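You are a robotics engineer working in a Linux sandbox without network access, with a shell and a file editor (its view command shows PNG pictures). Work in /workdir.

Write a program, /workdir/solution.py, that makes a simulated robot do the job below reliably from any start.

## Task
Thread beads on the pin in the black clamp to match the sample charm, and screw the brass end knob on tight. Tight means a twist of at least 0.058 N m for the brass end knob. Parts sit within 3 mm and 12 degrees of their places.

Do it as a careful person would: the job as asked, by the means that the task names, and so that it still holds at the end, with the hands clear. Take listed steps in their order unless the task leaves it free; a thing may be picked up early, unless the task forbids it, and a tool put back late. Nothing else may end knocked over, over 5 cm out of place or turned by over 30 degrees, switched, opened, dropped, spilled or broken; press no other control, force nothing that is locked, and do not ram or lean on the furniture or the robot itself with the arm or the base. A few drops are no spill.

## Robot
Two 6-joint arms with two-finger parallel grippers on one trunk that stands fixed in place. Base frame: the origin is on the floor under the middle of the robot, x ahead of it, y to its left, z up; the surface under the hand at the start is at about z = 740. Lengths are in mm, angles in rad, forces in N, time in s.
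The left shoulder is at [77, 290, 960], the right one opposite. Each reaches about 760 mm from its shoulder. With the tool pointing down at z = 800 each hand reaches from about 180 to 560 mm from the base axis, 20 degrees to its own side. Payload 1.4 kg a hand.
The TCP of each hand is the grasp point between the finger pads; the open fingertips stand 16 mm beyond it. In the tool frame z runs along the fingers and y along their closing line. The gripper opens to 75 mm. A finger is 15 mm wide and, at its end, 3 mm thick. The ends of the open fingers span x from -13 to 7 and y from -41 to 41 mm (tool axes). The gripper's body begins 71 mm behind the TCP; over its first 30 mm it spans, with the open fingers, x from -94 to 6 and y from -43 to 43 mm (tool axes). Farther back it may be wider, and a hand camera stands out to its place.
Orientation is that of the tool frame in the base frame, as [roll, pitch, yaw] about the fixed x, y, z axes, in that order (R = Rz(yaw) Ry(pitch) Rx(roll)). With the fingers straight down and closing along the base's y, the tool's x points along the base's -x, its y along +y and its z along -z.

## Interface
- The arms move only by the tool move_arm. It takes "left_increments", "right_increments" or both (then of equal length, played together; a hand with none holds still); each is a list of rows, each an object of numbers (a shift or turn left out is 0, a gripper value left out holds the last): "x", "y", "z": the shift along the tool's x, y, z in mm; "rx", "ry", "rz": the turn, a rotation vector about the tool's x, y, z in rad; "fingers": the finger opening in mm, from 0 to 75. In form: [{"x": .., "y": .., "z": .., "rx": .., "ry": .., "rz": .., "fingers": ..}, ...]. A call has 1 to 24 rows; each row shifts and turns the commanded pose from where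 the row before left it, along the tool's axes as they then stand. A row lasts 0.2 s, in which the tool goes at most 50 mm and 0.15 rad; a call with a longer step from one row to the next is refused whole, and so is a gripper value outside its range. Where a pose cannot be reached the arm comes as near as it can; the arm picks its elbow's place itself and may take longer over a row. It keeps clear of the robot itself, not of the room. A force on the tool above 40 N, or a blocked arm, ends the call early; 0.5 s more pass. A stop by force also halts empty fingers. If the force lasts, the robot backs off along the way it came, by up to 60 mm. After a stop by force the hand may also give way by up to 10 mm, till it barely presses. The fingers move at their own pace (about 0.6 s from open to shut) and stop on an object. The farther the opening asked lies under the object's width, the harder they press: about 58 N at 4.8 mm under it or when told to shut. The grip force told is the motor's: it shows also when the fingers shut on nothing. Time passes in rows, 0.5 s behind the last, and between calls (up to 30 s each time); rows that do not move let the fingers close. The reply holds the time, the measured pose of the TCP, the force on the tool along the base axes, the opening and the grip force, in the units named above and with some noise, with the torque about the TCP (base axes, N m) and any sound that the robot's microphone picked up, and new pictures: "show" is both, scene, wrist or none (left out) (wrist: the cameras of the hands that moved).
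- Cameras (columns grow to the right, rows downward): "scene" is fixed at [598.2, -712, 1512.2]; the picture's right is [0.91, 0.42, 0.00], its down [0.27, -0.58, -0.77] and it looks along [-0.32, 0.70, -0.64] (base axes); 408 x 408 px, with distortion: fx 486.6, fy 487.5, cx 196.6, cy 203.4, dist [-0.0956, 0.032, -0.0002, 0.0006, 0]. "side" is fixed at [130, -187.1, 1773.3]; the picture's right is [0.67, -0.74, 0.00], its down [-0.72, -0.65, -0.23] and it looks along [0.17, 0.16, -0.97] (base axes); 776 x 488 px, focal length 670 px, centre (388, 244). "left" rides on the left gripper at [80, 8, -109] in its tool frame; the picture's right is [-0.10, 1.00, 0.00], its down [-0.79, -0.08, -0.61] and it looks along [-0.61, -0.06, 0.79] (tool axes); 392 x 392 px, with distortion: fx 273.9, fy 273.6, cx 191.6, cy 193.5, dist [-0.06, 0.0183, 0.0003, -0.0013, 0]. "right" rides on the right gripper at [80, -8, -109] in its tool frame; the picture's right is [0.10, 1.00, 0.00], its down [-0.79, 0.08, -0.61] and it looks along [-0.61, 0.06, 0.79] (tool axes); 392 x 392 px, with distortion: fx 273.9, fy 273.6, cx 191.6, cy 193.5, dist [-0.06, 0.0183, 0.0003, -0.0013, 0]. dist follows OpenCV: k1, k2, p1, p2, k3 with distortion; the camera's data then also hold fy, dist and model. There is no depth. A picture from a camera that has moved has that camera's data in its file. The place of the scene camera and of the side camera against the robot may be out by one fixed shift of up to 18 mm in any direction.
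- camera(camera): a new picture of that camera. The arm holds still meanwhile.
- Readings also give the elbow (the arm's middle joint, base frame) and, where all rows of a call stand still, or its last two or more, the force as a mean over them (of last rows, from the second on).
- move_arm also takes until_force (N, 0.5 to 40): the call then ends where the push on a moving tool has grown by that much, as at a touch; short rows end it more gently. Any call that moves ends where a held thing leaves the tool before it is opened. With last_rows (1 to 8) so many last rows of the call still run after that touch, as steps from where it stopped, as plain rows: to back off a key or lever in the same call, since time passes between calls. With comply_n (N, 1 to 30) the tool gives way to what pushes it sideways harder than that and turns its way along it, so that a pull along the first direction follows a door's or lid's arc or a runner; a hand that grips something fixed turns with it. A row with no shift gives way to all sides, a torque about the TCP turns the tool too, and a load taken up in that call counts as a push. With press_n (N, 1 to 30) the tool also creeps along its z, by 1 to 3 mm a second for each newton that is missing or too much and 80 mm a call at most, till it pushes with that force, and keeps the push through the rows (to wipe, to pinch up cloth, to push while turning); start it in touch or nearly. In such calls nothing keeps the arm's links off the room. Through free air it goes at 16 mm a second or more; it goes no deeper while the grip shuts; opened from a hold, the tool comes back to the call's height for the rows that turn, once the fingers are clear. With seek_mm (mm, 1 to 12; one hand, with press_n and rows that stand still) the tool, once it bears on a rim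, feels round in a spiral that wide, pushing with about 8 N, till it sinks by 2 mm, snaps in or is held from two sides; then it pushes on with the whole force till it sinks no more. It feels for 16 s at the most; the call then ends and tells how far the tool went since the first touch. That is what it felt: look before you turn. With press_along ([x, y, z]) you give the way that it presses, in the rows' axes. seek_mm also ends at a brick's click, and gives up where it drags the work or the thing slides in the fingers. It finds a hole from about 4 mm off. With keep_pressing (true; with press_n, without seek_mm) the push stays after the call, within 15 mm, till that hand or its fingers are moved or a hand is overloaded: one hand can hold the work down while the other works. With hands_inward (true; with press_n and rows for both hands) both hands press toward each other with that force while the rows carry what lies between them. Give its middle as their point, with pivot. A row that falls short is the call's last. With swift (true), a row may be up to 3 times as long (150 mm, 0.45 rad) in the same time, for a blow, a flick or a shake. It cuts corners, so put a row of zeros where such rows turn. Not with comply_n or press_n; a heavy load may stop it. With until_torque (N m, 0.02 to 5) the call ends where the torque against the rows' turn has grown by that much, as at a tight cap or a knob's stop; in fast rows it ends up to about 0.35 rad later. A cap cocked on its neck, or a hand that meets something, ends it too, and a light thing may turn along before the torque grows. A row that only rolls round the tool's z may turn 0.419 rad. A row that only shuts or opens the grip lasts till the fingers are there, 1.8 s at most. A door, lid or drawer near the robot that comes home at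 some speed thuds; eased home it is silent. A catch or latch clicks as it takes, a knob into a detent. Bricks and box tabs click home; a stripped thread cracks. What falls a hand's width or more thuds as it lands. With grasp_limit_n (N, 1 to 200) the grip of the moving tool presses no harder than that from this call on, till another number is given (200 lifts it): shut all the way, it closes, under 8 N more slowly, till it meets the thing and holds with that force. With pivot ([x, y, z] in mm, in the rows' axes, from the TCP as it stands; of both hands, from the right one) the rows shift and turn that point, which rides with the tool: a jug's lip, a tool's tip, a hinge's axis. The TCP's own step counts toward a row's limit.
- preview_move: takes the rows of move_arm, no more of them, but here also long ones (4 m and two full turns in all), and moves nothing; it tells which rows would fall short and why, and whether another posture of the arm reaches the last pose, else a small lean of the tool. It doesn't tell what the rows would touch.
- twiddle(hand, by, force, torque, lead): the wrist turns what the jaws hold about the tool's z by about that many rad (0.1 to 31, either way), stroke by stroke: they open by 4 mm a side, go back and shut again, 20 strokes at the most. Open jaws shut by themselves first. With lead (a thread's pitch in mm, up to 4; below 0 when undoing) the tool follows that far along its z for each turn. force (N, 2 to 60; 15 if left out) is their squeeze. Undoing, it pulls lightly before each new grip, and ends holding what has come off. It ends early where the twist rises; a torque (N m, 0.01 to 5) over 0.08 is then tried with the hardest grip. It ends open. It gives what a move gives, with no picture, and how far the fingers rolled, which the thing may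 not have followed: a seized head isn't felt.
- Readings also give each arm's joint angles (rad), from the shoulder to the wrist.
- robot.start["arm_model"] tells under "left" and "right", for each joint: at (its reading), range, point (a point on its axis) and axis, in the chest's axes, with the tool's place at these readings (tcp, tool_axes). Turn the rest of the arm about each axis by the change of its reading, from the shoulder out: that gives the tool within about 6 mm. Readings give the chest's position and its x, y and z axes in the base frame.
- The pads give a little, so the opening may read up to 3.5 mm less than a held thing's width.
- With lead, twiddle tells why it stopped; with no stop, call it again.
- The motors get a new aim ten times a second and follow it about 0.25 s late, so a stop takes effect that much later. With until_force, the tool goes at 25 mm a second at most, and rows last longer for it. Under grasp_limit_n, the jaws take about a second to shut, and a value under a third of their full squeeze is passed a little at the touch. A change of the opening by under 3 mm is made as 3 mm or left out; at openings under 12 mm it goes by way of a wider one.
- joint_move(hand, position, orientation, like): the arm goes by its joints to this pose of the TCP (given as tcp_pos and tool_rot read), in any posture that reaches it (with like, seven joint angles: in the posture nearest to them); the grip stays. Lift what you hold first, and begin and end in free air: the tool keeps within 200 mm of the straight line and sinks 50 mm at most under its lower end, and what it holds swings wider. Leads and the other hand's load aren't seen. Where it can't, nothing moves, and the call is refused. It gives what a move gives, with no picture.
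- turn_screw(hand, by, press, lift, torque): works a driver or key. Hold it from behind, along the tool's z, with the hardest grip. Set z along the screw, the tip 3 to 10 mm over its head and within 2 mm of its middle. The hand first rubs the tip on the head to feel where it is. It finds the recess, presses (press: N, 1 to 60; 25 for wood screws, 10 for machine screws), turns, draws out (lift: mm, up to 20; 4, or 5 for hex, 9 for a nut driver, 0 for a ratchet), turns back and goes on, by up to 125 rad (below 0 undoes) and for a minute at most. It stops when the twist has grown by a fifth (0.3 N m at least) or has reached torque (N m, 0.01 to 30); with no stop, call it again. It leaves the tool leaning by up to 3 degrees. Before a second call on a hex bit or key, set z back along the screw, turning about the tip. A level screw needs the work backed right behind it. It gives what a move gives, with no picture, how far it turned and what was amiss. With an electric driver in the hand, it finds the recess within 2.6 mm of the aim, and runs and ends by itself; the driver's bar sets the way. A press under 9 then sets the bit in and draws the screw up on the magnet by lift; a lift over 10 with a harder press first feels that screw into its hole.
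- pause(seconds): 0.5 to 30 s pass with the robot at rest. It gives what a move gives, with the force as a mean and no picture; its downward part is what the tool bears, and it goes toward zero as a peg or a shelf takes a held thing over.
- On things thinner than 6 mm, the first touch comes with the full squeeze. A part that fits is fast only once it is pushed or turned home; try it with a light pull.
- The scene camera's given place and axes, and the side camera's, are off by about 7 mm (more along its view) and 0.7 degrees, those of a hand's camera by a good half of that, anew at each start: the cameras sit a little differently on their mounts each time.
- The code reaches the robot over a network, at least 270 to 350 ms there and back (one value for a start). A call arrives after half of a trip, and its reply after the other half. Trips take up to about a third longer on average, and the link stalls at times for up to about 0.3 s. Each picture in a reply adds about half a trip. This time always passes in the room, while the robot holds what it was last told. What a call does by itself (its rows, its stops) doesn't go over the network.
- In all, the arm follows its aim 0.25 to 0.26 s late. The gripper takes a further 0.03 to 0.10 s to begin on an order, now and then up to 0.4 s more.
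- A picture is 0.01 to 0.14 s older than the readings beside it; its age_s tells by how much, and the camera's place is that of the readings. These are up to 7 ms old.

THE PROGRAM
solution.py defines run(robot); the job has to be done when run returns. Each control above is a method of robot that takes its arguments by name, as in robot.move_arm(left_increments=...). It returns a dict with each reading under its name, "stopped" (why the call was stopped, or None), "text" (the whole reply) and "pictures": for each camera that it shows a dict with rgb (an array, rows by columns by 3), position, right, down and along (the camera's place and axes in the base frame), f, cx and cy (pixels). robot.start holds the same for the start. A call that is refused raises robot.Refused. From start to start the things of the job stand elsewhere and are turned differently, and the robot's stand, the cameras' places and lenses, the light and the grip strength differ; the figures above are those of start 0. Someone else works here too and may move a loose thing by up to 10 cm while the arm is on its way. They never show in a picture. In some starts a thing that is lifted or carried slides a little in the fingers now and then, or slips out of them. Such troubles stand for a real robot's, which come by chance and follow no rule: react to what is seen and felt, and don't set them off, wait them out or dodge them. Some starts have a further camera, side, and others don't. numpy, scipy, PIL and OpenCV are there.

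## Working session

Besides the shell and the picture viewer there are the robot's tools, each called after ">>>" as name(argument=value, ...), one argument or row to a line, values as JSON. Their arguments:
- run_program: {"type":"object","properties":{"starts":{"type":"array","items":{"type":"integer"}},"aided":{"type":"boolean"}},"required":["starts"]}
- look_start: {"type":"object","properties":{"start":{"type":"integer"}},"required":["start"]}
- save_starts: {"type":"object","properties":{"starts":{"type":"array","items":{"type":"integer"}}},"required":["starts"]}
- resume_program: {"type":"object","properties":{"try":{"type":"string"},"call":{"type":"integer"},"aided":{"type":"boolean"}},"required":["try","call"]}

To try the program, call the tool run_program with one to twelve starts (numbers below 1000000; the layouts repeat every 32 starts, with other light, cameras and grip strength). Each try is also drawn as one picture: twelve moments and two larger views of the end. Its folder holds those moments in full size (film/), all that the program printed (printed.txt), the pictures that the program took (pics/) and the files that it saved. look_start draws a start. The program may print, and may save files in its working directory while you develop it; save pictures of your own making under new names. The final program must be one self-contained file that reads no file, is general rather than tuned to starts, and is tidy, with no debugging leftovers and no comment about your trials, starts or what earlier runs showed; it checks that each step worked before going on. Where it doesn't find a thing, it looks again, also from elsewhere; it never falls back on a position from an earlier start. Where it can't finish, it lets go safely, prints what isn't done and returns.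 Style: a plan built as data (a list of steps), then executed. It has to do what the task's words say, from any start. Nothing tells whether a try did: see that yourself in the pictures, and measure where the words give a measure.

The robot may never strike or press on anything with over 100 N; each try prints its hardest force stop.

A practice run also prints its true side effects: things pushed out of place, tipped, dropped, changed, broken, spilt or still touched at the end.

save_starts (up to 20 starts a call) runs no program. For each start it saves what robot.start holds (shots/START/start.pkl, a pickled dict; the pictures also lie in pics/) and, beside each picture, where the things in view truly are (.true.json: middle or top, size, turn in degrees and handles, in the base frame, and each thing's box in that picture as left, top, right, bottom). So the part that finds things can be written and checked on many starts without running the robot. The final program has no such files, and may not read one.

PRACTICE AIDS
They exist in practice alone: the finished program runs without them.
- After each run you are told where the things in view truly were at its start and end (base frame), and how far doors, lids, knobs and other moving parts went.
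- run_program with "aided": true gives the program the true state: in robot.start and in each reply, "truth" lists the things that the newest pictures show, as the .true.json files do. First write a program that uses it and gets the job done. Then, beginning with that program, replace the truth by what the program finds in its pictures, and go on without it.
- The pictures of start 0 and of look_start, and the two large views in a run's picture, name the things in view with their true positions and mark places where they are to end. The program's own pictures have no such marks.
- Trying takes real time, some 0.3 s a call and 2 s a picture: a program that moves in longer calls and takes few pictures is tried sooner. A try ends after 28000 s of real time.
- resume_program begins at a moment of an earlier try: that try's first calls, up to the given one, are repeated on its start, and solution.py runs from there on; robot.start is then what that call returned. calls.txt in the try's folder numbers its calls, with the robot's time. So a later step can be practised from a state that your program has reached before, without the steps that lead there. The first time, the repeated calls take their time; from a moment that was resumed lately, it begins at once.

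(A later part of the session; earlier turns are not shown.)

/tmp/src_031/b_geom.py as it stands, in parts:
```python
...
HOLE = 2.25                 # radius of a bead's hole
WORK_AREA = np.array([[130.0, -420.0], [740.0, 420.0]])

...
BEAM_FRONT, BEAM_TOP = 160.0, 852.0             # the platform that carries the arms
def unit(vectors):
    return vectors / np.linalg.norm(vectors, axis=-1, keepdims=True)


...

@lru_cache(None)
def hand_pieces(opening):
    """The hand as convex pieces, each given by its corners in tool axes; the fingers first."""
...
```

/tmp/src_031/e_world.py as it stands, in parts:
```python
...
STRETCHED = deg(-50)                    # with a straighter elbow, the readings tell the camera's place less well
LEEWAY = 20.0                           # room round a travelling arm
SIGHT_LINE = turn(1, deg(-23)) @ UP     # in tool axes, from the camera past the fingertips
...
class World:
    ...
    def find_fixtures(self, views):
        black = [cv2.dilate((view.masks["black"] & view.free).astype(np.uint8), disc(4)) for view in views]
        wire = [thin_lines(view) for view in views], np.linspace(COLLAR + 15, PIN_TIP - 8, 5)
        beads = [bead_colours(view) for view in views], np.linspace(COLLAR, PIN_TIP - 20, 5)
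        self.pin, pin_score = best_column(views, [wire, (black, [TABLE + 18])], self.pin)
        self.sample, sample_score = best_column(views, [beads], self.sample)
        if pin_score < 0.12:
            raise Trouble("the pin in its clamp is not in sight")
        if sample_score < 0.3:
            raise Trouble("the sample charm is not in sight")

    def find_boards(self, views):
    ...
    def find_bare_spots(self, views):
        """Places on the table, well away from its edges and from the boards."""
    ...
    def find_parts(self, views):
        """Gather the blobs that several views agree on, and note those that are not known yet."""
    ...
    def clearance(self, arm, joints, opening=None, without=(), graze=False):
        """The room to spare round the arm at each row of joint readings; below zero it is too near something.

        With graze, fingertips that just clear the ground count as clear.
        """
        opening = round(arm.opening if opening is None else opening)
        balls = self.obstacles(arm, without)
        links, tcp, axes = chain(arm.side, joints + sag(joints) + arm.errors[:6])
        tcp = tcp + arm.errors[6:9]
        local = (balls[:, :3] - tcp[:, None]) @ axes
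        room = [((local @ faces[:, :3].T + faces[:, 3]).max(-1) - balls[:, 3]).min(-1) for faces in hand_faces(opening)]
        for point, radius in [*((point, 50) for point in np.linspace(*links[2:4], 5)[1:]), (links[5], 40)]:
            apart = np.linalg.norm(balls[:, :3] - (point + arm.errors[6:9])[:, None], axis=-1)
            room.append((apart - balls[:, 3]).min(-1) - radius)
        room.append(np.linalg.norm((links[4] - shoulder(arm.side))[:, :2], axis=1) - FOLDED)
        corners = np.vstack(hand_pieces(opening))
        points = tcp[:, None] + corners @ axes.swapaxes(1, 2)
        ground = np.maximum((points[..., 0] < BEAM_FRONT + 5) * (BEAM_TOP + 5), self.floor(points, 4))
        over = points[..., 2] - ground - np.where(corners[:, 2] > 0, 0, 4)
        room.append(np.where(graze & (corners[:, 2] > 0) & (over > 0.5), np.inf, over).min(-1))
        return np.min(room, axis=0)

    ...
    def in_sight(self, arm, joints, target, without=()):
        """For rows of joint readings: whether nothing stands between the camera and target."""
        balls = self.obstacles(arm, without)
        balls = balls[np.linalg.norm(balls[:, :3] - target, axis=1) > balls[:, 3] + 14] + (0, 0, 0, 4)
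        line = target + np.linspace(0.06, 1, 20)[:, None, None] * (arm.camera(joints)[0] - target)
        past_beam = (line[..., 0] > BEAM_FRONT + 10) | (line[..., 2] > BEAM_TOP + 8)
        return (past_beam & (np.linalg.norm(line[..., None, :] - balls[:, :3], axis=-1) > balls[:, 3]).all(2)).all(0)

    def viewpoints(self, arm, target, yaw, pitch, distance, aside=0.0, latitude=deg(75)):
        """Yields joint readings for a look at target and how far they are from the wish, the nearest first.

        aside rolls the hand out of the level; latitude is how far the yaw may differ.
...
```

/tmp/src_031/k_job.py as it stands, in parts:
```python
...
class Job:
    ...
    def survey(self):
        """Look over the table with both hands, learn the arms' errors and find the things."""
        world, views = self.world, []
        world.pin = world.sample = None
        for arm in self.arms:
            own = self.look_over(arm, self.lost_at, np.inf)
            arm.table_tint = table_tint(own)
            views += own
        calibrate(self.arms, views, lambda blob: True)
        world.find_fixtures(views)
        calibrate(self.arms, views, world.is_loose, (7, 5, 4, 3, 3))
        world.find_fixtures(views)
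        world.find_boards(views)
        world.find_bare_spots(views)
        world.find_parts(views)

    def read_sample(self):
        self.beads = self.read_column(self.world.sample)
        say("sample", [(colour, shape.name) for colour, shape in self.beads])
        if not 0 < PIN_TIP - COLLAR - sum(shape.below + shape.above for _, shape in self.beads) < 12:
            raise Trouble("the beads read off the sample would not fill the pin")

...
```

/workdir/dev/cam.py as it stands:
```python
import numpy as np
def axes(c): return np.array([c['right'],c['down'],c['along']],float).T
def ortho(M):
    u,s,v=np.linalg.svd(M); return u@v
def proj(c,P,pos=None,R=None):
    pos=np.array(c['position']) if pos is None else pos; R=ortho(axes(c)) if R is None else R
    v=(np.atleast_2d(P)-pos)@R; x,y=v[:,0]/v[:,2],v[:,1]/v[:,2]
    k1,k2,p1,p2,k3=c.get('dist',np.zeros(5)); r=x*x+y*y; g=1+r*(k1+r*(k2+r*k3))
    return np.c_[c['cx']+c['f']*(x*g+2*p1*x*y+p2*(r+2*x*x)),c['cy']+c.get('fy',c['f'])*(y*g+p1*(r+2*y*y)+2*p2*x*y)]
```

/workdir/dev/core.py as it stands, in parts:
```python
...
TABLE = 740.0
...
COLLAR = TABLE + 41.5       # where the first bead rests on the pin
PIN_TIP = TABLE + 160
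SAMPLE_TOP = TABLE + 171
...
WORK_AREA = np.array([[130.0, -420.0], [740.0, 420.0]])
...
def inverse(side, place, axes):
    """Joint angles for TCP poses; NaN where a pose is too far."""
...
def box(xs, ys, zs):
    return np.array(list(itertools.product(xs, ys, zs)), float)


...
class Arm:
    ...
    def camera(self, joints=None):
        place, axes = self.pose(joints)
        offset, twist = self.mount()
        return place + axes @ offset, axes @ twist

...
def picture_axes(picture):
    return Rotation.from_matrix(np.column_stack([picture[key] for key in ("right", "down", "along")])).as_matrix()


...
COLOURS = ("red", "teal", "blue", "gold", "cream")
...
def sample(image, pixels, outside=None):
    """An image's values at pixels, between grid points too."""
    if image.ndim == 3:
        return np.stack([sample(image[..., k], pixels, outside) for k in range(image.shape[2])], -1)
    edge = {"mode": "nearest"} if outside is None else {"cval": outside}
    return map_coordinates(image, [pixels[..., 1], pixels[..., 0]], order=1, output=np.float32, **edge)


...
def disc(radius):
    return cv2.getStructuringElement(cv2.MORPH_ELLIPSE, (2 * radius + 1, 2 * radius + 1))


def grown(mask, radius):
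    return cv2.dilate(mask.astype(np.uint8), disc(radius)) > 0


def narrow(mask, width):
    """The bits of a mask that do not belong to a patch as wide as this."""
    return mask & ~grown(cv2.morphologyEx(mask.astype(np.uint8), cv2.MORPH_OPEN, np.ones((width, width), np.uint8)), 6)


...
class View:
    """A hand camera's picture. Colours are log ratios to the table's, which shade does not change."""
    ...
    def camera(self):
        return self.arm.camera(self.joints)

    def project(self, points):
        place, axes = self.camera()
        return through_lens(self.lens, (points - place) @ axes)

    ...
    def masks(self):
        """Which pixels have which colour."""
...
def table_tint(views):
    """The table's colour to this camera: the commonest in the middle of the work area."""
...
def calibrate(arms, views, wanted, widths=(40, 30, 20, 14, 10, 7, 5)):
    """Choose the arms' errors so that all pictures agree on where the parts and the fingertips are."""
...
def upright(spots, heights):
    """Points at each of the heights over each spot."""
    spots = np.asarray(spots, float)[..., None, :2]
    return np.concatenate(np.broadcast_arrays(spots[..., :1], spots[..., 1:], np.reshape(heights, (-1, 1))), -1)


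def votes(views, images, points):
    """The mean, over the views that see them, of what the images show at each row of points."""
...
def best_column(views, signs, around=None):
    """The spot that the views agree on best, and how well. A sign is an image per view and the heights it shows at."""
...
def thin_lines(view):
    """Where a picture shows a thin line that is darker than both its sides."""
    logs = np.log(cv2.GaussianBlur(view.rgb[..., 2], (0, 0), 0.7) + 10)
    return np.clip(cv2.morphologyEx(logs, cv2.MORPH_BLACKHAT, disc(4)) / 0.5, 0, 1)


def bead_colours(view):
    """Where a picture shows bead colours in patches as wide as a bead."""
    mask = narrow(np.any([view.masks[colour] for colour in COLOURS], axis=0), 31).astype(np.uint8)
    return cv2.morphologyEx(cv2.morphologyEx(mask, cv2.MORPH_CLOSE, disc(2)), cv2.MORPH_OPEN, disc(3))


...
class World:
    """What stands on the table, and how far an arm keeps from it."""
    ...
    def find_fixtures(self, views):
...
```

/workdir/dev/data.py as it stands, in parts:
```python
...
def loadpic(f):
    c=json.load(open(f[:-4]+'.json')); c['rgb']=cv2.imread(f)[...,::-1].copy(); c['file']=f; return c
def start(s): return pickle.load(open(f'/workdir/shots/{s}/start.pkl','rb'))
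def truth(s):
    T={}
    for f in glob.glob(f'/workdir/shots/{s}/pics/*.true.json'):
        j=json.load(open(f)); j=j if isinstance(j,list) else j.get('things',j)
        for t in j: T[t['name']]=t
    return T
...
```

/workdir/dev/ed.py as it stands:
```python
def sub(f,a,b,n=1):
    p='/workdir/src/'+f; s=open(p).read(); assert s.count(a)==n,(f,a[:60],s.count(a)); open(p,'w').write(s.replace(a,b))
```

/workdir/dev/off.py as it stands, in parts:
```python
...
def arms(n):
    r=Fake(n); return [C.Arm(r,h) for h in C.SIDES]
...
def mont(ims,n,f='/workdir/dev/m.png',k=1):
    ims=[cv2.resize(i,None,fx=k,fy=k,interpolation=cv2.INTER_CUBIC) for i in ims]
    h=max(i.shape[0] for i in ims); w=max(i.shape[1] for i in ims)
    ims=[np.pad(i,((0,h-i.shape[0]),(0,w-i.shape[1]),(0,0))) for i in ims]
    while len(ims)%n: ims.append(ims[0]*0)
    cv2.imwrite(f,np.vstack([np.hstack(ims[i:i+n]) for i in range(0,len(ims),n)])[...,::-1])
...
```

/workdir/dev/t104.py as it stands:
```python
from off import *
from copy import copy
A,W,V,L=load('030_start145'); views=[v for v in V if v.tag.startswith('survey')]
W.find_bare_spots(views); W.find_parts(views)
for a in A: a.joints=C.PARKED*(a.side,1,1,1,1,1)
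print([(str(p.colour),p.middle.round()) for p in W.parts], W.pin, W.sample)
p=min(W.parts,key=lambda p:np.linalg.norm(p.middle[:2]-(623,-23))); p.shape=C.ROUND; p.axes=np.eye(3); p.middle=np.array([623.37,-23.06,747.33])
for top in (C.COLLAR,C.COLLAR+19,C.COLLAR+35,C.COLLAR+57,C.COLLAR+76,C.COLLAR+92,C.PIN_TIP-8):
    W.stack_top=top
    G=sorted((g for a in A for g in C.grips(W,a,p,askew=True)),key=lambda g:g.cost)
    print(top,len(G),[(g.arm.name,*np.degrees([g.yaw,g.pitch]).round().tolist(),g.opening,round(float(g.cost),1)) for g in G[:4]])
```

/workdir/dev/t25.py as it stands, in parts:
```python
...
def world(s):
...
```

View /workdir/dev/m.png

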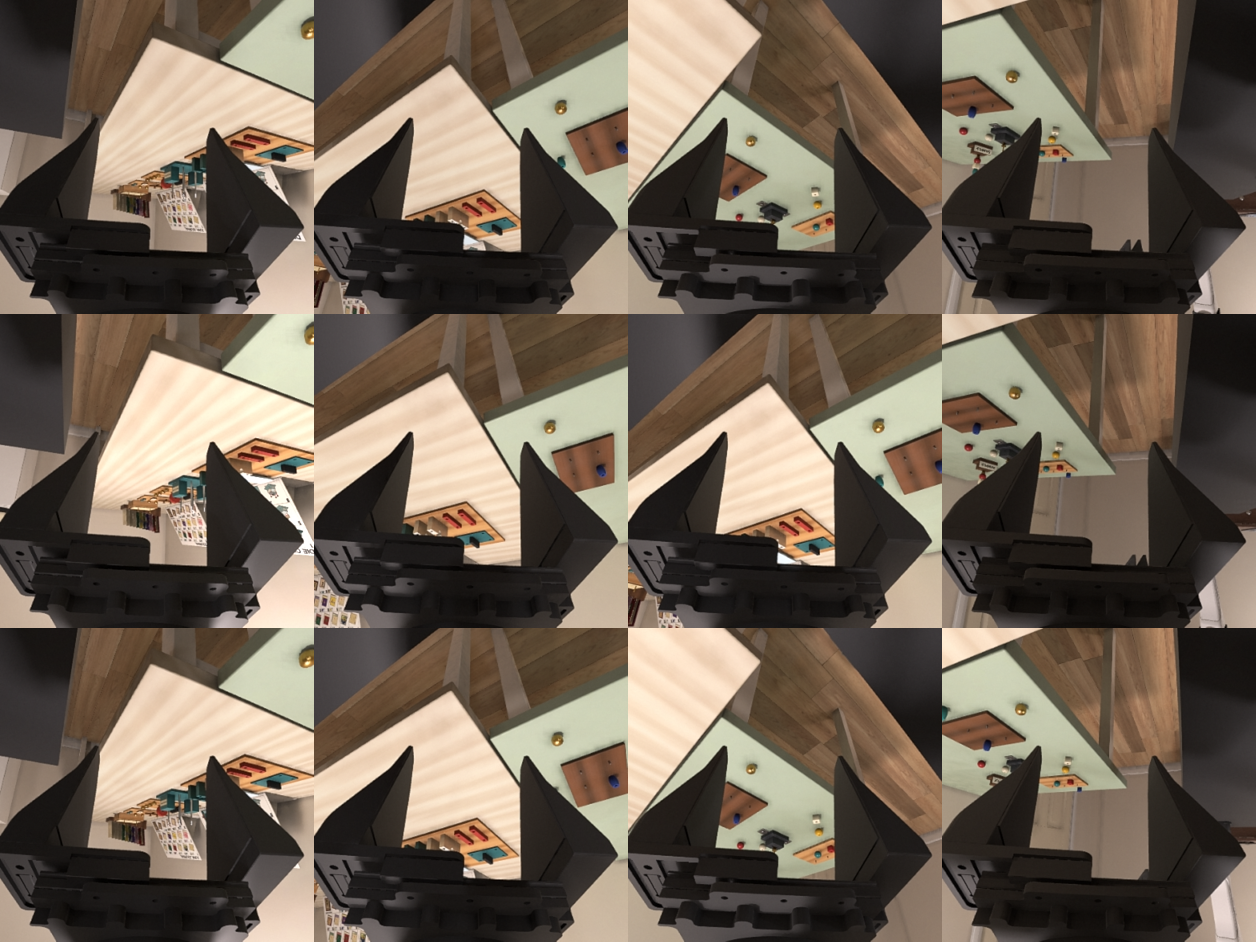

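```bash
cd /workdir; cat src/d_view.py
```

```text
# ---------------------------------------------------------------- pictures

COLOURS = ("red", "teal", "blue", "gold", "cream")


def through_lens(lens, local):
    """Pixels of points given in a camera's axes."""
    depth = np.maximum(local[..., 2], 1.0)
    x, y = np.clip(local[..., 0] / depth, -2, 2), np.clip(local[..., 1] / depth, -2, 2)
    k1, k2, p1, p2, k3 = lens.get("dist", np.zeros(5))
    r = x * x + y * y
    gain = 1 + r * (k1 + r * (k2 + r * k3))
    return np.stack([lens["cx"] + lens["f"] * (x * gain + 2 * p1 * x * y + p2 * (r + 2 * x * x)),
                     lens["cy"] + lens.get("fy", lens["f"]) * (y * gain + p1 * (r + 2 * y * y) + 2 * p2 * x * y)], -1)


def sample(image, pixels, outside=None):
    """An image's values at pixels, between grid points too."""
    if image.ndim == 3:
        return np.stack([sample(image[..., k], pixels, outside) for k in range(image.shape[2])], -1)
    edge = {"mode": "nearest"} if outside is None else {"cval": outside}
    return map_coordinates(image, [pixels[..., 1], pixels[..., 0]], order=1, output=np.float32, **edge)


def fill_hull(image, pixels, value):
    hull = cv2.convexHull(np.round(pixels * 8).astype(np.int32))
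    cv2.fillConvexPoly(image, hull, value, shift=3)


def disc(radius):
    return cv2.getStructuringElement(cv2.MORPH_ELLIPSE, (2 * radius + 1, 2 * radius + 1))


def grown(mask, radius):
    return cv2.dilate(mask.astype(np.uint8), disc(radius)) > 0


def narrow(mask, width):
    """The bits of a mask that do not belong to a patch as wide as this."""
    return mask & ~grown(cv2.morphologyEx(mask.astype(np.uint8), cv2.MORPH_OPEN, np.ones((width, width), np.uint8)), 6)


@dataclass(eq=False)
class Blob:
    """A patch of one colour that may be a part."""
    view: "View"
    colour: str
    pixel: np.ndarray
    hull: np.ndarray
    on_board: bool
    yellowness: float

    @property
    def height(self):
        return (BOARD if self.on_board else TABLE) + 9

    @cached_property
    def bearing(self):
        return self.view.bearings(self.pixel[None])[0]

    def place(self):
        return self.view.on_level(self.pixel[None], self.height)[0]

    def size(self):
        """The diameter, in mm, of a disc that looks as large."""
        far = np.linalg.norm(self.place() - self.view.camera()[0])
        return 2 * np.sqrt(cv2.contourArea(self.hull) / np.pi * self.bearing[2] ** 3) * far / self.view.lens["f"]


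class View:
    """A hand camera's picture. Colours are log ratios to the table's, which shade does not change."""

    def __init__(self, arm, picture):
        self.arm, self.lens, self.opening = arm, picture, arm.opening
        self.rgb = np.asarray(picture["rgb"], np.float32)
        self.joints = arm.joints + arm.play

    def camera(self):
        return self.arm.camera(self.joints)

    def project(self, points):
        place, axes = self.camera()
        return through_lens(self.lens, (points - place) @ axes)

    def bearings(self, pixels):
        """Unit directions of pixels, in the camera's axes."""
        lens = self.lens
        matrix = np.array([[lens["f"], 0, lens["cx"]], [0, lens.get("fy", lens["f"]), lens["cy"]], [0, 0, 1]])
        flat = cv2.undistortPoints(np.asarray(pixels, float).reshape(-1, 1, 2), matrix,
                                   np.array(lens.get("dist", np.zeros(5)), float))[:, 0]
        return unit(np.column_stack([flat, np.ones(len(flat))]))

    def rays(self, pixels):
        return self.bearings(pixels) @ self.camera()[1].T

    def on_level(self, pixels, height):
        """Where pixels' rays meet a level plane."""
        place, rays = self.camera()[0], self.rays(pixels)
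        return place + rays * ((height - place[2]) / np.minimum(rays[:, 2], -0.02))[:, None]

    def hand_mask(self, margin, other=None):
        """Pixels that the camera's own hand covers, or nearly; or the other arm's, as it stands now."""
        mask = np.zeros(self.rgb.shape[:2], np.uint8)
        place, axes = other.pose() if other else self.arm.pose(self.joints)
        for piece in hand_pieces(round((other or self).opening))[:5]:
            between = piece[:, None] + np.linspace(0, 1, 4)[:, None, None, None] * (piece - piece[:, None])
            fill_hull(mask, self.project(place + between.reshape(-1, 3) @ axes.T), 1)
        return grown(mask, margin)

    @cached_property
    def free(self):
        return ~self.hand_mask(4)

    @cached_property
    def open(self):
        return ~self.hand_mask(1)

    @cached_property
    def slopes(self):
        """Slopes along columns and rows of the brightness and of two colour differences, over the brightness."""
        smooth = cv2.GaussianBlur(self.rgb, (0, 0), 0.7)
        planes = smooth @ np.array([[0.33, 1.5, 0], [0.34, -1.5, -1.5], [0.33, 0, 1.5]], np.float32)
        bright = cv2.GaussianBlur(planes[..., 0], (0, 0), 5)[..., None] + 25
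        return np.dstack(np.gradient(planes, axis=(1, 0))) / bright

    @cached_property
    def light(self):
        return cv2.GaussianBlur(self.rgb, (0, 0), 0.7).max(2)

    @cached_property
    def raw_tint(self):
        logs = np.log(cv2.GaussianBlur(self.rgb, (0, 0), 0.9) + 4)
        return logs[..., ::2] - logs[..., 1:2]

    @cached_property
    def tint(self):
        """How much redder, and how much bluer, than the table each pixel is."""
        red, blue = np.moveaxis(self.raw_tint - self.arm.table_tint, -1, 0)
        lost_green = np.where(self.rgb[..., 1] > 246, blue.clip(0), 0)      # green is the first to burn out
        return red - lost_green, blue - lost_green

    @cached_property
    def tones(self):
        """How much each pixel looks like each bead colour; cream and the table in deep shade differ only by degrees."""
        red, blue = self.tint
        cream = np.interp(red, (0.02, 0.14, 0.23, 0.3), (0, 1, 1, 0)) * (np.abs(blue) < 0.2)
        return {**self.masks, "cream": np.maximum(cream, self.white_specks)}

    @cached_property
    def white_specks(self):
        return narrow(self.rgb[..., :2].min(2) > 249, 45)

    @cached_property
    def masks(self):
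        """Which pixels have which colour."""
        red, blue = self.tint
        table = (red > -0.12) & (red < 0.05) & (np.abs(blue) < 0.16) & (self.light > 35) & self.free
        bright = np.median(self.light[table]) if table.any() else 150.0
        lit = self.light > 0.14 * bright
        masks = {"red": (red > 0.58) & (blue > -0.3),
                 "teal": (red < -0.2) & (blue < 0.3),
                 "blue": (blue > 0.3) & (red < 0.1) & (blue > 0.3 + red),
                 "gold": (blue < -0.2) & (blue < -0.08 - 1.25 * red),
                 "cream": (red > 0.055) & (red < 0.22) & (blue > -0.14) & (blue < 0.13) & (self.light > 0.3 * bright),
                 "board": (red > 0.22) & (red < 0.58) & (blue < 0.05) & (blue > -0.08 - 1.25 * red)}
        masks = {name: mask & lit for name, mask in masks.items()}
        masks["cream"] |= self.white_specks
        masks["gold"] |= narrow(masks["board"], 17) & grown(masks["gold"], 2)
        black = (self.light < 0.42 * bright) & (red > -0.02) & (red < 0.2) & (blue > 0)
        return {**masks, "table": table, "black": black}

    @cached_property
    def blobs(self):
        """The bead-sized patches of colour that lie whole on the table or a board."""
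        found = []
        for colour in COLOURS:
            mask = self.masks[colour].astype(np.uint8)
            if colour in ("gold", "cream"):
                mask = cv2.morphologyEx(cv2.morphologyEx(mask, cv2.MORPH_CLOSE, disc(2)), cv2.MORPH_OPEN, disc(2))
            for contour in cv2.findContours(mask, cv2.RETR_EXTERNAL, cv2.CHAIN_APPROX_SIMPLE)[0]:
                blob = self.blob(colour, cv2.convexHull(contour)) if 20 < cv2.contourArea(contour) < 4000 else None
                if blob and 9 < blob.size() < 30 and in_work_area(blob.place()):
                    found.append(blob)
        return found

    def blob(self, colour, hull):
        moments = cv2.moments(hull)
        inside = cv2.fillConvexPoly(np.zeros(self.light.shape, np.uint8), hull, 1)
        near = grown(inside, 3)
        ring = grown(inside, 6) & ~near & self.free
        length, width = sorted(cv2.minAreaRect(hull)[1], reverse=True)
        cut = near[[0, -1]].any() or near[:, [0, -1]].any() or not self.open[inside > 0].all()
        if cut or length > 2.1 * width + 2 or ring.sum() < 10:
            return None
        table, board = self.masks["table"][ring].mean(), self.masks["board"][ring].mean()
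        if table + board < 0.62:
            return None
        yellowness = self.arm.table_tint[1] - np.percentile(self.raw_tint[inside > 0, 1], 25)
        return Blob(self, colour, np.array([moments["m10"], moments["m01"]]) / moments["m00"], hull,
                    board > 0.55 * table, yellowness)


def in_work_area(points):
    return ((points[..., :2] > WORK_AREA[0]) & (points[..., :2] < WORK_AREA[1])).all(-1)


def table_tint(views):
    """The table's colour to this camera: the commonest in the middle of the work area."""
    grid = box(np.arange(280, 600, 8), np.arange(-220, 220, 8), [TABLE])
    tints = []
    for view in views:
        pixels = view.project(grid)
        seen = sample(view.free & (view.light > 50) & (view.light < 250), pixels, 0) > 0.9
        tints.append(sample(view.raw_tint, pixels[seen]))
    tints = np.vstack(tints)
    alike = np.abs(tints[:, 0] - np.percentile(tints[:, 0], 15)) < 0.045
    return np.median(tints[alike], axis=0)


# ---------------------------------------------------------------- learning the arms' errors

TIP_MARKS = np.array([[5.6, -39.0, 12.6], [5.6, 39.0, 12.6]])   # the open fingertips' ends, as seen
ERROR_SPREAD = np.r_[deg([0.5, 0.6, 0.6, 2.5, 1.5, 2.0]), [12, 8, 8], deg([0.6] * 3), [4, 4, 4]]


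def fingertips(views):
    """Pixels of the two open fingertips, from pictures in which only the fingers stand still."""
    arm = views[0].arm
    brightest = np.sort([view.rgb[..., 1] for view in views], axis=0)[-2]
    tips = []
    for column, row in through_lens(views[0].lens, (TIP_MARKS - arm.camera_place) @ arm.camera_axes).astype(int):
        patch = brightest[row - 24:row + 30, column - 30:column + 30]
        dark, light = np.percentile(patch, 3), np.percentile(patch, 65)
        cover = np.clip((light - patch) / (light - dark) * 1.6 - 0.3, 0, 1)
        _, labels = cv2.connectedComponents((cover > 0.5).astype(np.uint8))
        cover *= cv2.dilate((labels == np.bincount(labels[-1], cover[-1] > 0.5).argmax()).astype(np.uint8), disc(2))
        above = np.cumsum(cover.sum(1))
        cover *= np.clip((60 - above) / np.maximum(cover.sum(1), 1e-3) + 1, 0, 1)[:, None]
        rows, columns = np.indices(cover.shape)
        tips.append([column - 30 + np.average(columns, weights=cover), row - 24 + np.average(rows, weights=cover)])
    return np.array(tips)


def calibrate(arms, views, wanted, widths=(40, 30, 20, 14, 10, 7, 5)):
    """Choose the arms' errors so that all pictures agree on where the parts and the fingertips are."""
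    own = {arm: [view for view in views if view.arm is arm] for arm in arms}
    blobs = {arm: [blob for view in own[arm] for blob in view.blobs if wanted(blob)] for arm in arms}
    tips = {arm: fingertips([view for view in own[arm] if view.opening == WIDE]) for arm in arms}
    every = [blob for arm in arms for blob in blobs[arm]]
    pairs = np.array([(i, j) for (i, a), (j, b) in itertools.combinations(enumerate(every), 2)
                      if a.colour == b.colour and a.view is not b.view]).reshape(-1, 2)
    if len(pairs) < 20:
        raise Trouble("too few beads are in sight")
    joints = {arm: np.array([blob.view.joints for blob in blobs[arm]]).reshape(-1, 6) for arm in arms}
    bearings = {arm: np.array([blob.bearing for blob in blobs[arm]]).reshape(-1, 3) for arm in arms}
    heights = np.array([blob.height for blob in every])
    middle = {arm: inverse(arm.side, np.array([380, 150 * arm.side, 850]), aim(0, 0)) for arm in arms}

    def places(errors):
        starts, rays = [], []
        for arm, part in zip(arms, errors.reshape(len(arms), -1)):
            arm.errors = part
            place, axes = arm.camera(joints[arm])
            starts.append(place)
            rays.append(np.einsum("nij,nj->ni", axes, bearings[arm]))
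        starts, rays = np.vstack(starts), np.vstack(rays)
        far = (heights - starts[:, 2]) / rays[:, 2]
        return (starts + far[:, None] * rays)[:, :2], far / -rays[:, 2] / 450

    def misfit(errors, chosen, weights):
        spots = places(errors)[0]
        terms = [((spots[chosen[:, 0]] - spots[chosen[:, 1]]) * weights[:, None]).ravel()]
        for arm in arms:
            place, axes = arm.mount()
            terms += [arm.errors / ERROR_SPREAD,
                      (arm.pose(middle[arm])[0] - forward(arm.side, middle[arm])[0]) / 5,
                      (through_lens(own[arm][0].lens, (TIP_MARKS - place) @ axes) - tips[arm]).ravel() / 0.4]
        return np.concatenate(terms)

    errors = np.concatenate([arm.errors for arm in arms])
    for width in widths:
        spots, blur = places(errors)
        apart = np.linalg.norm(spots[pairs[:, 0]] - spots[pairs[:, 1]], axis=1)
        scatter = np.hypot(blur[pairs[:, 0]], blur[pairs[:, 1]])
        kept = apart < 3 * width
        weights = 1 / (1 + (apart / width) ** 2) / np.hypot(scatter, width / 4) / 2
        errors = least_squares(misfit, errors, args=(pairs[kept], weights[kept]), max_nfev=2,
                               x_scale=np.tile(ERROR_SPREAD, len(arms))).x
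    places(errors)
```

```bash
cd /workdir/dev; cat data.py | head -40; cat > rep.py <<'EOF'
"""replay the survey of any run from its pictures"""
from off import *
import os
class Start:
    def __init__(s,run):
        n=int(run.split('start')[1]); s.start=dict(start(n%32)); s.start['pictures']=dict(s.start['pictures'])
def survey_views(run):
    run='/workdir/runs/'+run; n=int(run.split('start')[1]); A=arms(n); V=[]
    fs=sorted((f for f in glob.glob(run+'/pics/*.png') if f.endswith(('left.png','right.png')) and not os.path.basename(f).startswith('000')),key=lambda f:int(os.path.basename(f).split('_')[0]))
    for a in A:
        own=[]
        while fs and fs[0].endswith(a.name+'.png') and len(own)<13:
            p=loadpic(fs.pop(0)); ax=C.picture_axes(p)@a.camera_axes.T
            a.joints=C.inverse(a.side,p['position']-ax@a.camera_place,ax); own.append(C.View(a,p))
        a.table_tint=C.table_tint(own); V+=own
    return A,V
EOF
cat > t110.py <<'EOF'
from rep import *
from core import *
import sys
A,V=survey_views('031_start177'); print(len(V))
calibrate(A,V,lambda b:True); W=World(A); W.find_fixtures(V); print(W.pin,W.sample)
ims=[bead_colours(v) for v in V]; bl=[cv2.GaussianBlur(i.astype(np.float32),(0,0),2.5) for i in ims]
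H=np.linspace(COLLAR,PIN_TIP-20,5)
for name,s in (('found',W.sample),('true',np.array([727,52.]))):
    print(name,best_column(V,[(ims,H)],s))
    P=upright(s,H)
    for i,(v,b) in enumerate(zip(V,bl)):
        px=v.project(P); seen=sample(v.free,px,0)
        if seen.any(): print('  ',i,v.arm.name,seen,sample(b,px,0))
out=[]
for i,v in enumerate(V):
    im=v.rgb.astype(np.uint8).copy(); im[ims[i]>0]=im[ims[i]>0]//2+np.array([127,0,127],np.uint8)
    for s,c in ((W.sample,(255,0,0)),((727,52.),(0,255,0))):
        for u in v.project(upright(s,H)): cv2.circle(im,tuple(int(x) for x in u),3,c,-1)
    out.append(im)
mont(out,7,k=0.55)
EOF
python t110.py; /usr/bin/time -v python t104.py 2>&1 | grep -E "Maximum res" || python - <<'EOF'
import subprocess,resource
subprocess.run(['python','t104.py'],capture_output=True); print('peak MB',resource.getrusage(resource.RUSAGE_CHILDREN).ru_maxrss/1024)
EOF
```

```text
import json, glob, os, cv2, numpy as np, pickle
from kin import *
from cam import *
def loadpic(f):
    c=json.load(open(f[:-4]+'.json')); c['rgb']=cv2.imread(f)[...,::-1].copy(); c['file']=f; return c
def start(s): return pickle.load(open(f'/workdir/shots/{s}/start.pkl','rb'))
def truth(s):
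    T={}
    for f in glob.glob(f'/workdir/shots/{s}/pics/*.true.json'):
        j=json.load(open(f)); j=j if isinstance(j,list) else j.get('things',j)
        for t in j: T[t['name']]=t
    return T
def mount(h):
    r=start(0); p,R=pose(r,h); c=r['pictures'][h]
    return R.T@(np.array(c['position'])-p), R.T@ortho(axes(c))
26
[563. -29.] [ 239. -295.]
found (array([ 239., -295.]), np.float32(0.6782993))
   9 left [1. 1. 1. 1. 1.] [0.87 1.   1.   1.   0.89]
   10 left [1. 1. 0. 0. 0.] [0.88 1.   0.09 0.   0.  ]
   13 right [1. 1. 1. 1. 1.] [1.   1.   1.   1.   0.97]
   14 right [1. 1. 1. 1. 1.] [0.99 0.99 1.   1.   1.  ]
   25 right [1. 1. 1. 0. 0.] [0. 0. 0. 0. 0.]
true (array([723.,  54.]), np.float32(0.7460022))
   4 left [1. 1. 1. 1. 1.] [0.85 0.36 0.81 0.93 0.45]
   5 left [1.   0.69 0.   0.   0.  ] [0.71 0.61 0.   0.   0.  ]
   6 left [1. 1. 1. 1. 1.] [0.86 0.84 0.85 0.96 0.91]
   7 left [1. 1. 1. 1. 0.] [0.82 0.9  0.81 0.94 0.76]
   9 left [1. 0. 0. 0. 0.] [0.66 0.   0.   0.   0.  ]
   19 right [1. 1. 1. 1. 1.] [0.87 0.74 0.8  0.88 0.47]
peak MB 1313.6796875
```

View /workdir/dev/m.png

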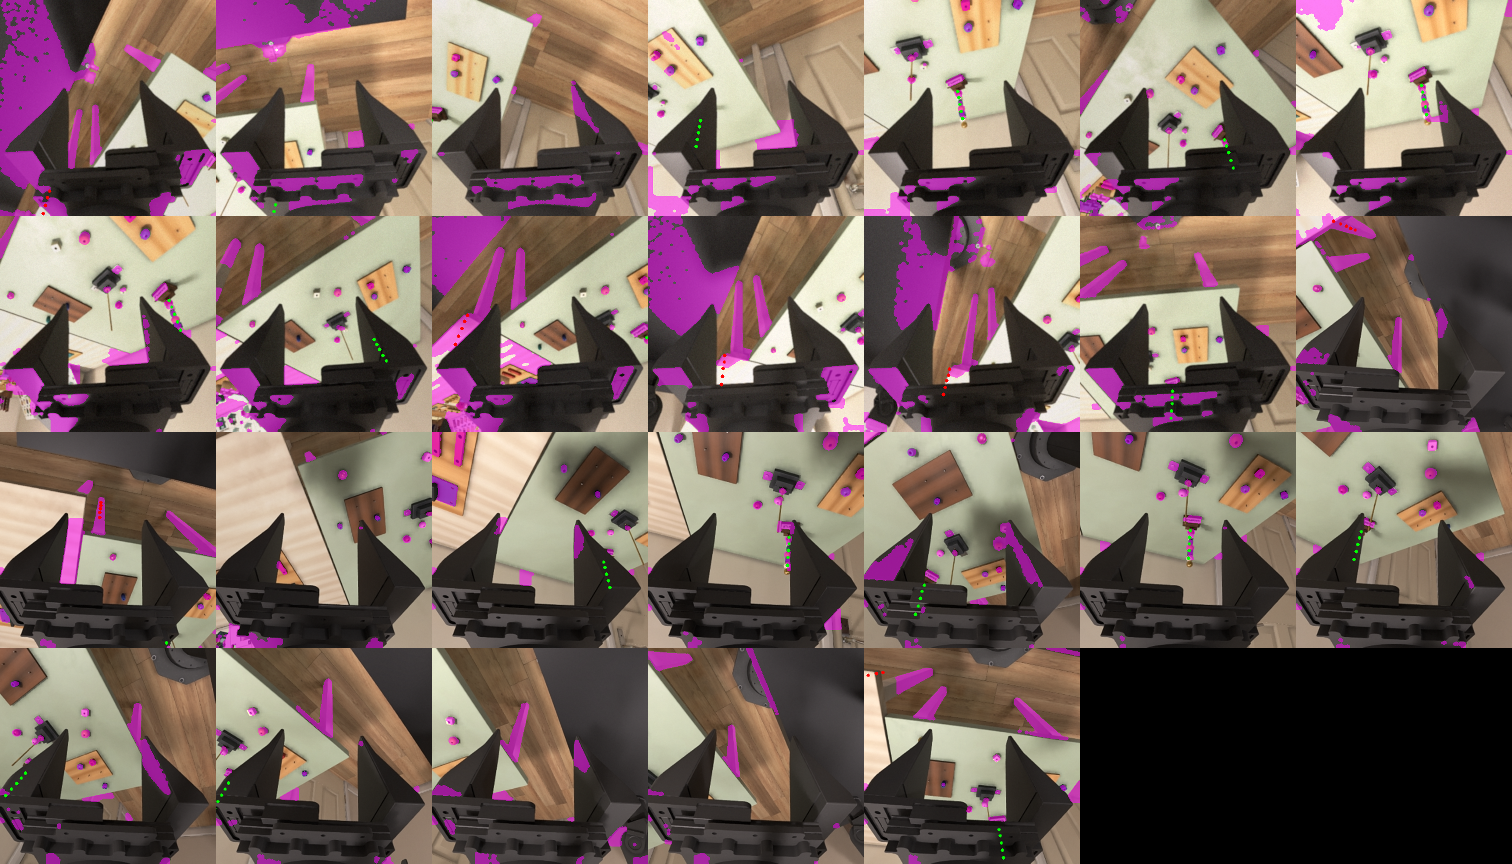

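```bash
cd /workdir/dev; python - <<'EOF'
from data import *
for s in range(32):
    T=truth(s); g=lambda n: np.round(T[n].get('middle',T[n].get('top'))[:2]).astype(int).tolist() if n in T else None
    print(s,g('charm pin'),g('sample charm'),end=' | ')
EOF
echo; ls ../runs | awk -F_ '$1>=20' | wc -l
cat > t111.py <<'EOF'
from rep import *
from core import *
import sys
C.WORK_AREA[1,0]=790
def vivid(v): return narrow(np.any([v.masks[c] for c in COLOURS[:4]],axis=0),31)
for run in sys.argv[1:]:
    try:
        A,V=survey_views(run); calibrate(A,V,lambda b:True)
    except Exception as e: print(run,'skip',e); continue
    T=truth(int(run.split('start')[1])%32)
    spots=box(*(np.arange(*sp,5.) for sp in WORK_AREA.T),[0])[:,:2]
    def sc(ims,H): return votes(V,[cv2.GaussianBlur(i.astype(np.float32),(0,0),2.5) for i in ims],upright(spots,H))
    b=sc([bead_colours(v) for v in V],np.linspace(COLLAR,PIN_TIP-20,5))
    vi=sc([vivid(v) for v in V],np.linspace(COLLAR+8,SAMPLE_TOP-8,7))
    gr=sc([grown(cv2.morphologyEx(v.masks['table'].astype(np.uint8),cv2.MORPH_OPEN,disc(5)),25) for v in V],[TABLE])
    pin=sc([thin_lines(v) for v in V],np.linspace(COLLAR+15,PIN_TIP-8,5))*sc([cv2.dilate((v.masks["black"]&v.free).astype(np.uint8),disc(4)) for v in V],[TABLE+18])
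    g=lambda n,d: np.array(T[n].get('middle',T[n].get('top'))[:2]) if n in T else d
    ts=g('sample charm',spots[(b*vi*gr).argmax()]); tp=g('charm pin',spots[(pin*gr).argmax()])
    def r(m,t):
        d=np.linalg.norm(spots-t,axis=1); return '%.2f/%.2f'%(m[d<15].max(),m[d>40].max())
    print(run,len(V),ts.round().astype(int),'A',r(b,ts),'B',r(b*vi,ts),'G',r(b*gr,ts),'C',r(b*vi*gr,ts),'pin',r(pin,tp),r(pin*gr,tp),flush=True)
EOF
ls ../runs | awk -F_ '$1>=22' | sort -r > /tmp/rl; export OMP_NUM_THREADS=1 OPENBLAS_NUM_THREADS=1; (timeout 520 python t111.py $(awk 'NR%2==1' /tmp/rl) > /tmp/o1 2>&1 & timeout 520 python t111.py $(awk 'NR%2==0' /tmp/rl) > /tmp/o2 2>&1; wait); sort -r /tmp/o1 /tmp/o2
```

```text
63
TypeError: 'NoneType' object is not subscriptable
TypeError: 'NoneType' object is not subscriptable
Traceback (most recent call last):
Traceback (most recent call last):
031_start182 26 [485  90] A 0.89/0.32 B 0.44/0.07 G 0.81/0.28 C 0.40/0.03 pin 0.30/0.10 0.27/0.09
  File "/workdir/dev/t111.py", line 18, in <module>
  File "/workdir/dev/t111.py", line 18, in <module>
  File "/workdir/dev/t111.py", line 17, in <lambda>
  File "/workdir/dev/t111.py", line 17, in <lambda>
    ts=g('sample charm',spots[(b*vi*gr).argmax()]); tp=g('charm pin',spots[(pin*gr).argmax()])
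    ts=g('sample charm',spots[(b*vi*gr).argmax()]); tp=g('charm pin',spots[(pin*gr).argmax()])
    g=lambda n,d: np.array(T[n].get('middle',T[n].get('top'))[:2]) if n in T else d
    g=lambda n,d: np.array(T[n].get('middle',T[n].get('top'))[:2]) if n in T else d
                           ~~~~~~~~~~~~~~~~~~~~~~~~~~~~~~~~~~^^^^
                           ~~~~~~~~~~~~~~~~~~~~~~~~~~~~~~~~~~^^^^
                                                       ~^^^^^^^^^^^^^^^^^^^^^^^^^^^^^^^^^^^^^^
Traceback (most recent call last):
  File "<stdin>", line 4, in <module>
  File "<stdin>", line 3, in <lambda>
TypeError: 'NoneType' object is not subscriptable
```

```bash
cd /workdir/dev; python - <<'EOF'
from data import *
for s in range(32):
    T=truth(s); g=lambda n: np.round(T[n]['middle'][:2]).astype(int).tolist() if n in T and T[n].get('middle') else None
    print(s,g('charm pin'),g('sample charm'),end=' | ')
EOF
echo; sed -i "s/np.array(T\[n\].get('middle',T\[n\].get('top'))\[:2\]) if n in T else d/np.array(T[n]['middle'][:2]) if n in T and T[n].get('middle') else d/" t111.py
export OMP_NUM_THREADS=1 OPENBLAS_NUM_THREADS=1; (timeout 520 python t111.py $(awk 'NR%2==1' /tmp/rl) > /tmp/o1 2>&1 & timeout 520 python t111.py $(awk 'NR%2==0' /tmp/rl) > /tmp/o2 2>&1; wait); sort -r /tmp/o1 /tmp/o2
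```

```text
0 None None | 1 None None | 2 None None | 3 None None | 4 None None | 5 None None | 6 None None | 7 None None | 8 None None | 9 None None | 10 None None | 11 None None | 12 None None | 13 None None | 14 None None | 15 None None | 16 None None | 17 None None | 18 None None | 19 None None | 20 None None | 21 None None | 22 None None | 23 None None | 24 None None | 25 None None | 26 None None | 27 None None | 28 None None | 29 None None | 30 None None | 31 None None | 
031_start182 26 [485  90] A 0.89/0.32 B 0.44/0.07 G 0.81/0.28 C 0.40/0.03 pin 0.30/0.10 0.27/0.09
031_start177 26 [720  50] A 0.62/0.66 B 0.26/0.07 G 0.54/0.34 C 0.23/0.06 pin 0.33/0.11 0.32/0.10
031_start176 26 [625 130] A 0.79/0.58 B 0.40/0.19 G 0.73/0.38 C 0.36/0.08 pin 0.39/0.15 0.36/0.13
031_start170 26 [585 -30] A 0.81/0.69 B 0.42/0.06 G 0.75/0.46 C 0.40/0.06 pin 0.31/0.11 0.29/0.10
031_start169 26 [550 -10] A 0.86/0.54 B 0.46/0.10 G 0.81/0.49 C 0.43/0.09 pin 0.35/0.08 0.31/0.07
031_start168 26 [595 -35] A 0.84/0.53 B 0.45/0.07 G 0.79/0.39 C 0.42/0.06 pin 0.34/0.10 0.31/0.09
031_start167 26 [560 215] A 0.79/0.50 B 0.41/0.19 G 0.69/0.29 C 0.37/0.05 pin 0.33/0.09 0.28/0.08
031_start166 26 [520  45] A 0.88/0.38 B 0.42/0.10 G 0.83/0.33 C 0.39/0.06 pin 0.31/0.14 0.28/0.13
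031_start164 26 [615  10] A 0.78/0.49 B 0.37/0.04 G 0.72/0.29 C 0.35/0.04 pin 0.34/0.09 0.32/0.09
031_start163 26 [630 -65] A 0.79/0.55 B 0.36/0.05 G 0.73/0.45 C 0.33/0.04 pin 0.32/0.08 0.31/0.08
031_start162 26 [510 215] A 0.76/0.57 B 0.37/0.25 G 0.64/0.33 C 0.30/0.04 pin 0.33/0.07 0.28/0.06
031_start161 26 [570 165] A 0.81/0.50 B 0.43/0.21 G 0.75/0.39 C 0.40/0.10 pin 0.36/0.07 0.33/0.06
030_start154 26 [660  95] A 0.78/0.50 B 0.39/0.20 G 0.69/0.31 C 0.34/0.06 pin 0.39/0.09 0.36/0.08
030_start152 26 [480 170] A 0.83/0.35 B 0.42/0.09 G 0.72/0.26 C 0.36/0.05 pin 0.31/0.10 0.29/0.09
030_start145 26 [725  50] A 0.72/0.64 B 0.32/0.09 G 0.65/0.35 C 0.28/0.08 pin 0.34/0.10 0.32/0.09
030_start133 26 [670 -40] A 0.78/0.50 B 0.39/0.09 G 0.71/0.34 C 0.36/0.08 pin 0.31/0.09 0.29/0.08
030_start118 26 [485  95] A 0.85/0.33 B 0.41/0.06 G 0.77/0.30 C 0.37/0.04 pin 0.32/0.10 0.30/0.09
030_start116 26 [525 145] A 0.88/0.41 B 0.45/0.10 G 0.73/0.36 C 0.39/0.06 pin 0.38/0.09 0.33/0.08
029_start96 26 [495  95] A 0.88/0.56 B 0.41/0.06 G 0.82/0.38 C 0.39/0.05 pin 0.35/0.09 0.32/0.08
029_start126 26 [620 -50] A 0.79/0.44 B 0.42/0.06 G 0.74/0.35 C 0.39/0.06 pin 0.37/0.10 0.34/0.10
029_start125 26 [570 -65] A 0.83/0.60 B 0.42/0.04 G 0.78/0.37 C 0.39/0.03 pin 0.30/0.08 0.28/0.08
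029_start124 26 [545  25] A 0.84/0.32 B 0.44/0.05 G 0.79/0.30 C 0.41/0.04 pin 0.34/0.08 0.31/0.08
```

```bash
cd /workdir/dev; python - <<'EOF'
from ed import sub
sub('b_geom.py', "[740.0, 420.0]", "[770.0, 420.0]")
sub('e_world.py', '''@lru_cache(None)
def hand_faces(opening):''', '''def strong_colours(view):
    """Where a picture shows bead colours that pale furniture does not have."""
    return narrow(np.any([view.masks[colour] for colour in COLOURS if colour != "cream"], axis=0), 31)


def near_table(view):
    """Where a picture shows the table, or something that may stand on it."""
    return grown(cv2.morphologyEx(view.masks["table"].astype(np.uint8), cv2.MORPH_OPEN, disc(5)), 25)


@lru_cache(None)
def hand_faces(opening):''')
sub('e_world.py', '''        self.pin, pin_score = best_column(views, [wire, (black, [TABLE + 18])], self.pin)
        self.sample, sample_score = best_column(views, [beads], self.sample)
''', '''        colours = [strong_colours(view) for view in views], np.linspace(COLLAR + 8, SAMPLE_TOP - 8, 7)
        ground = [near_table(view) for view in views], [TABLE]
        self.pin, pin_score = best_column(views, [wire, (black, [TABLE + 18])], self.pin)
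        self.sample, sample_score = best_column(views, [beads, colours, ground], self.sample)
''')
sub('e_world.py', "sample_score < 0.3", "sample_score < 0.1")
sub('e_world.py', '''        balls = balls[np.linalg.norm(balls[:, :3] - target, axis=1) > balls[:, 3] + 14] + (0, 0, 0, 4)
        line = target + np.linspace(0.06, 1, 20)[:, None, None] * (arm.camera(joints)[0] - target)
        past_beam = (line[..., 0] > BEAM_FRONT + 10) | (line[..., 2] > BEAM_TOP + 8)
        return (past_beam & (np.linalg.norm(line[..., None, :] - balls[:, :3], axis=-1) > balls[:, 3]).all(2)).all(0)
''', '''        balls = balls[np.linalg.norm(balls[:, :3] - target, axis=1) > balls[:, 3] + 14]
        rays, middles = arm.camera(joints)[0] - target, balls[:, :3] - target
        line = target + np.linspace(0, 1, 20)[:, None, None] * rays
        past_beam = ((line[..., 0] > BEAM_FRONT + 10) | (line[..., 2] > BEAM_TOP + 8))[1:].all(0)
        reach = unit(rays) @ middles.T
        nearest = np.clip(reach, 0, np.linalg.norm(rays, axis=1)[:, None])
        return past_beam & ((middles ** 2).sum(1) - nearest * (2 * reach - nearest) > (balls[:, 3] + 3.5) ** 2).all(1)
''')
sub('e_world.py', '''        opening = round(arm.opening if opening is None else opening)
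        balls =''', '''        if len(joints) > BATCH:
            return np.concatenate([self.clearance(arm, joints[first:first + BATCH], opening, without, graze)
                                   for first in range(0, len(joints), BATCH)])
        opening = round(arm.opening if opening is None else opening)
        balls =''')
sub('e_world.py', "LEEWAY = 20.0 ", "BATCH = 250                             # poses that are checked at once, to spare memory\nLEEWAY = 20.0 ")
sub('k_job.py', '''        world.pin = world.sample = None
        for arm''', '''        world.pin, world.sample, world.parts = None, None, []
        for arm''')
sub('k_job.py', '''    def read_sample(self):
        self.beads''', '''    def read_sample(self):
        """Read the beads off the sample; when that has failed, it is first sought anew."""
        if self.is_retry:
            self.survey()
        self.beads''')
EOF
python final.py; python unused.py final_solution.py
export OMP_NUM_THREADS=1 OPENBLAS_NUM_THREADS=1
cat > t112.py <<'EOF'
from rep import *
from core import *
import sys,resource
for run in sys.argv[1:]:
    t=time.process_time(); A,V=survey_views(run); W=World(A)
    calibrate(A,V,lambda b:True); W.find_fixtures(V); calibrate(A,V,W.is_loose,(7,5,4,3,3)); W.find_fixtures(V); W.find_boards(V); W.find_bare_spots(V); W.find_parts(V)
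    print(run,W.pin,W.sample,len(W.boards),len(W.bare_spots),len(W.parts),'%.0fs'%(time.process_time()-t),'peak MB',resource.getrusage(resource.RUSAGE_SELF).ru_maxrss//1024,flush=True)
EOF
(python t112.py 031_start177 031_start161 031_start167 031_start170 > /tmp/o1 2>&1 &
python - <<'EOF'
import subprocess,resource,time
t=time.time(); print(subprocess.run(['python','t104.py'],capture_output=True,text=True).stdout[-700:]); print('peak MB',resource.getrusage(resource.RUSAGE_CHILDREN).ru_maxrss/1024,time.time()-t)
EOF
wait); cat /tmp/o1
```

```text
2211 lines; longest 120 over 130: 0 over 120: 0
undefined set()
while: [1354, 1595, 876]
d', array([455.,  22., 749.])), ('cream', array([623., -22., 749.])), ('blue', array([507., 223., 749.])), ('cream', array([421., -29., 749.])), ('red', array([660., -73., 749.])), ('blue', array([ 537., -171.,  757.])), ('teal', array([ 529., -279.,  749.])), ('gold', array([ 392., -235.,  749.])), ('cream', array([325.,  -6., 757.]))] [564. -29.] [727.  53.]
781.5 5 [('right', 68.0, 44.0, 29, 33.0), ('right', 66.0, 44.0, 29, 34.7), ('right', 64.0, 48.0, 29, 37.0), ('right', 64.0, 44.0, 29, 37.3)]
800.5 5 [('right', 68.0, 44.0, 29, 33.0), ('right', 66.0, 44.0, 29, 34.7), ('right', 64.0, 48.0, 29, 37.1), ('right', 64.0, 44.0, 29, 37.4)]
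816.5 0 []
838.5 0 []
857.5 0 []
873.5 0 []
892.0 0 []

peak MB 659.6875 4.819627046585083
031_start177 [564. -29.] [721.  54.] 2 41 10 5s peak MB 359
031_start161 [462.  74.] [571. 167.] 2 96 10 5s peak MB 533
031_start167 [417. 120.] [560. 218.] 2 110 12 5s peak MB 715
031_start170 [464.  20.] [585. -31.] 2 104 11 5s peak MB 717
```

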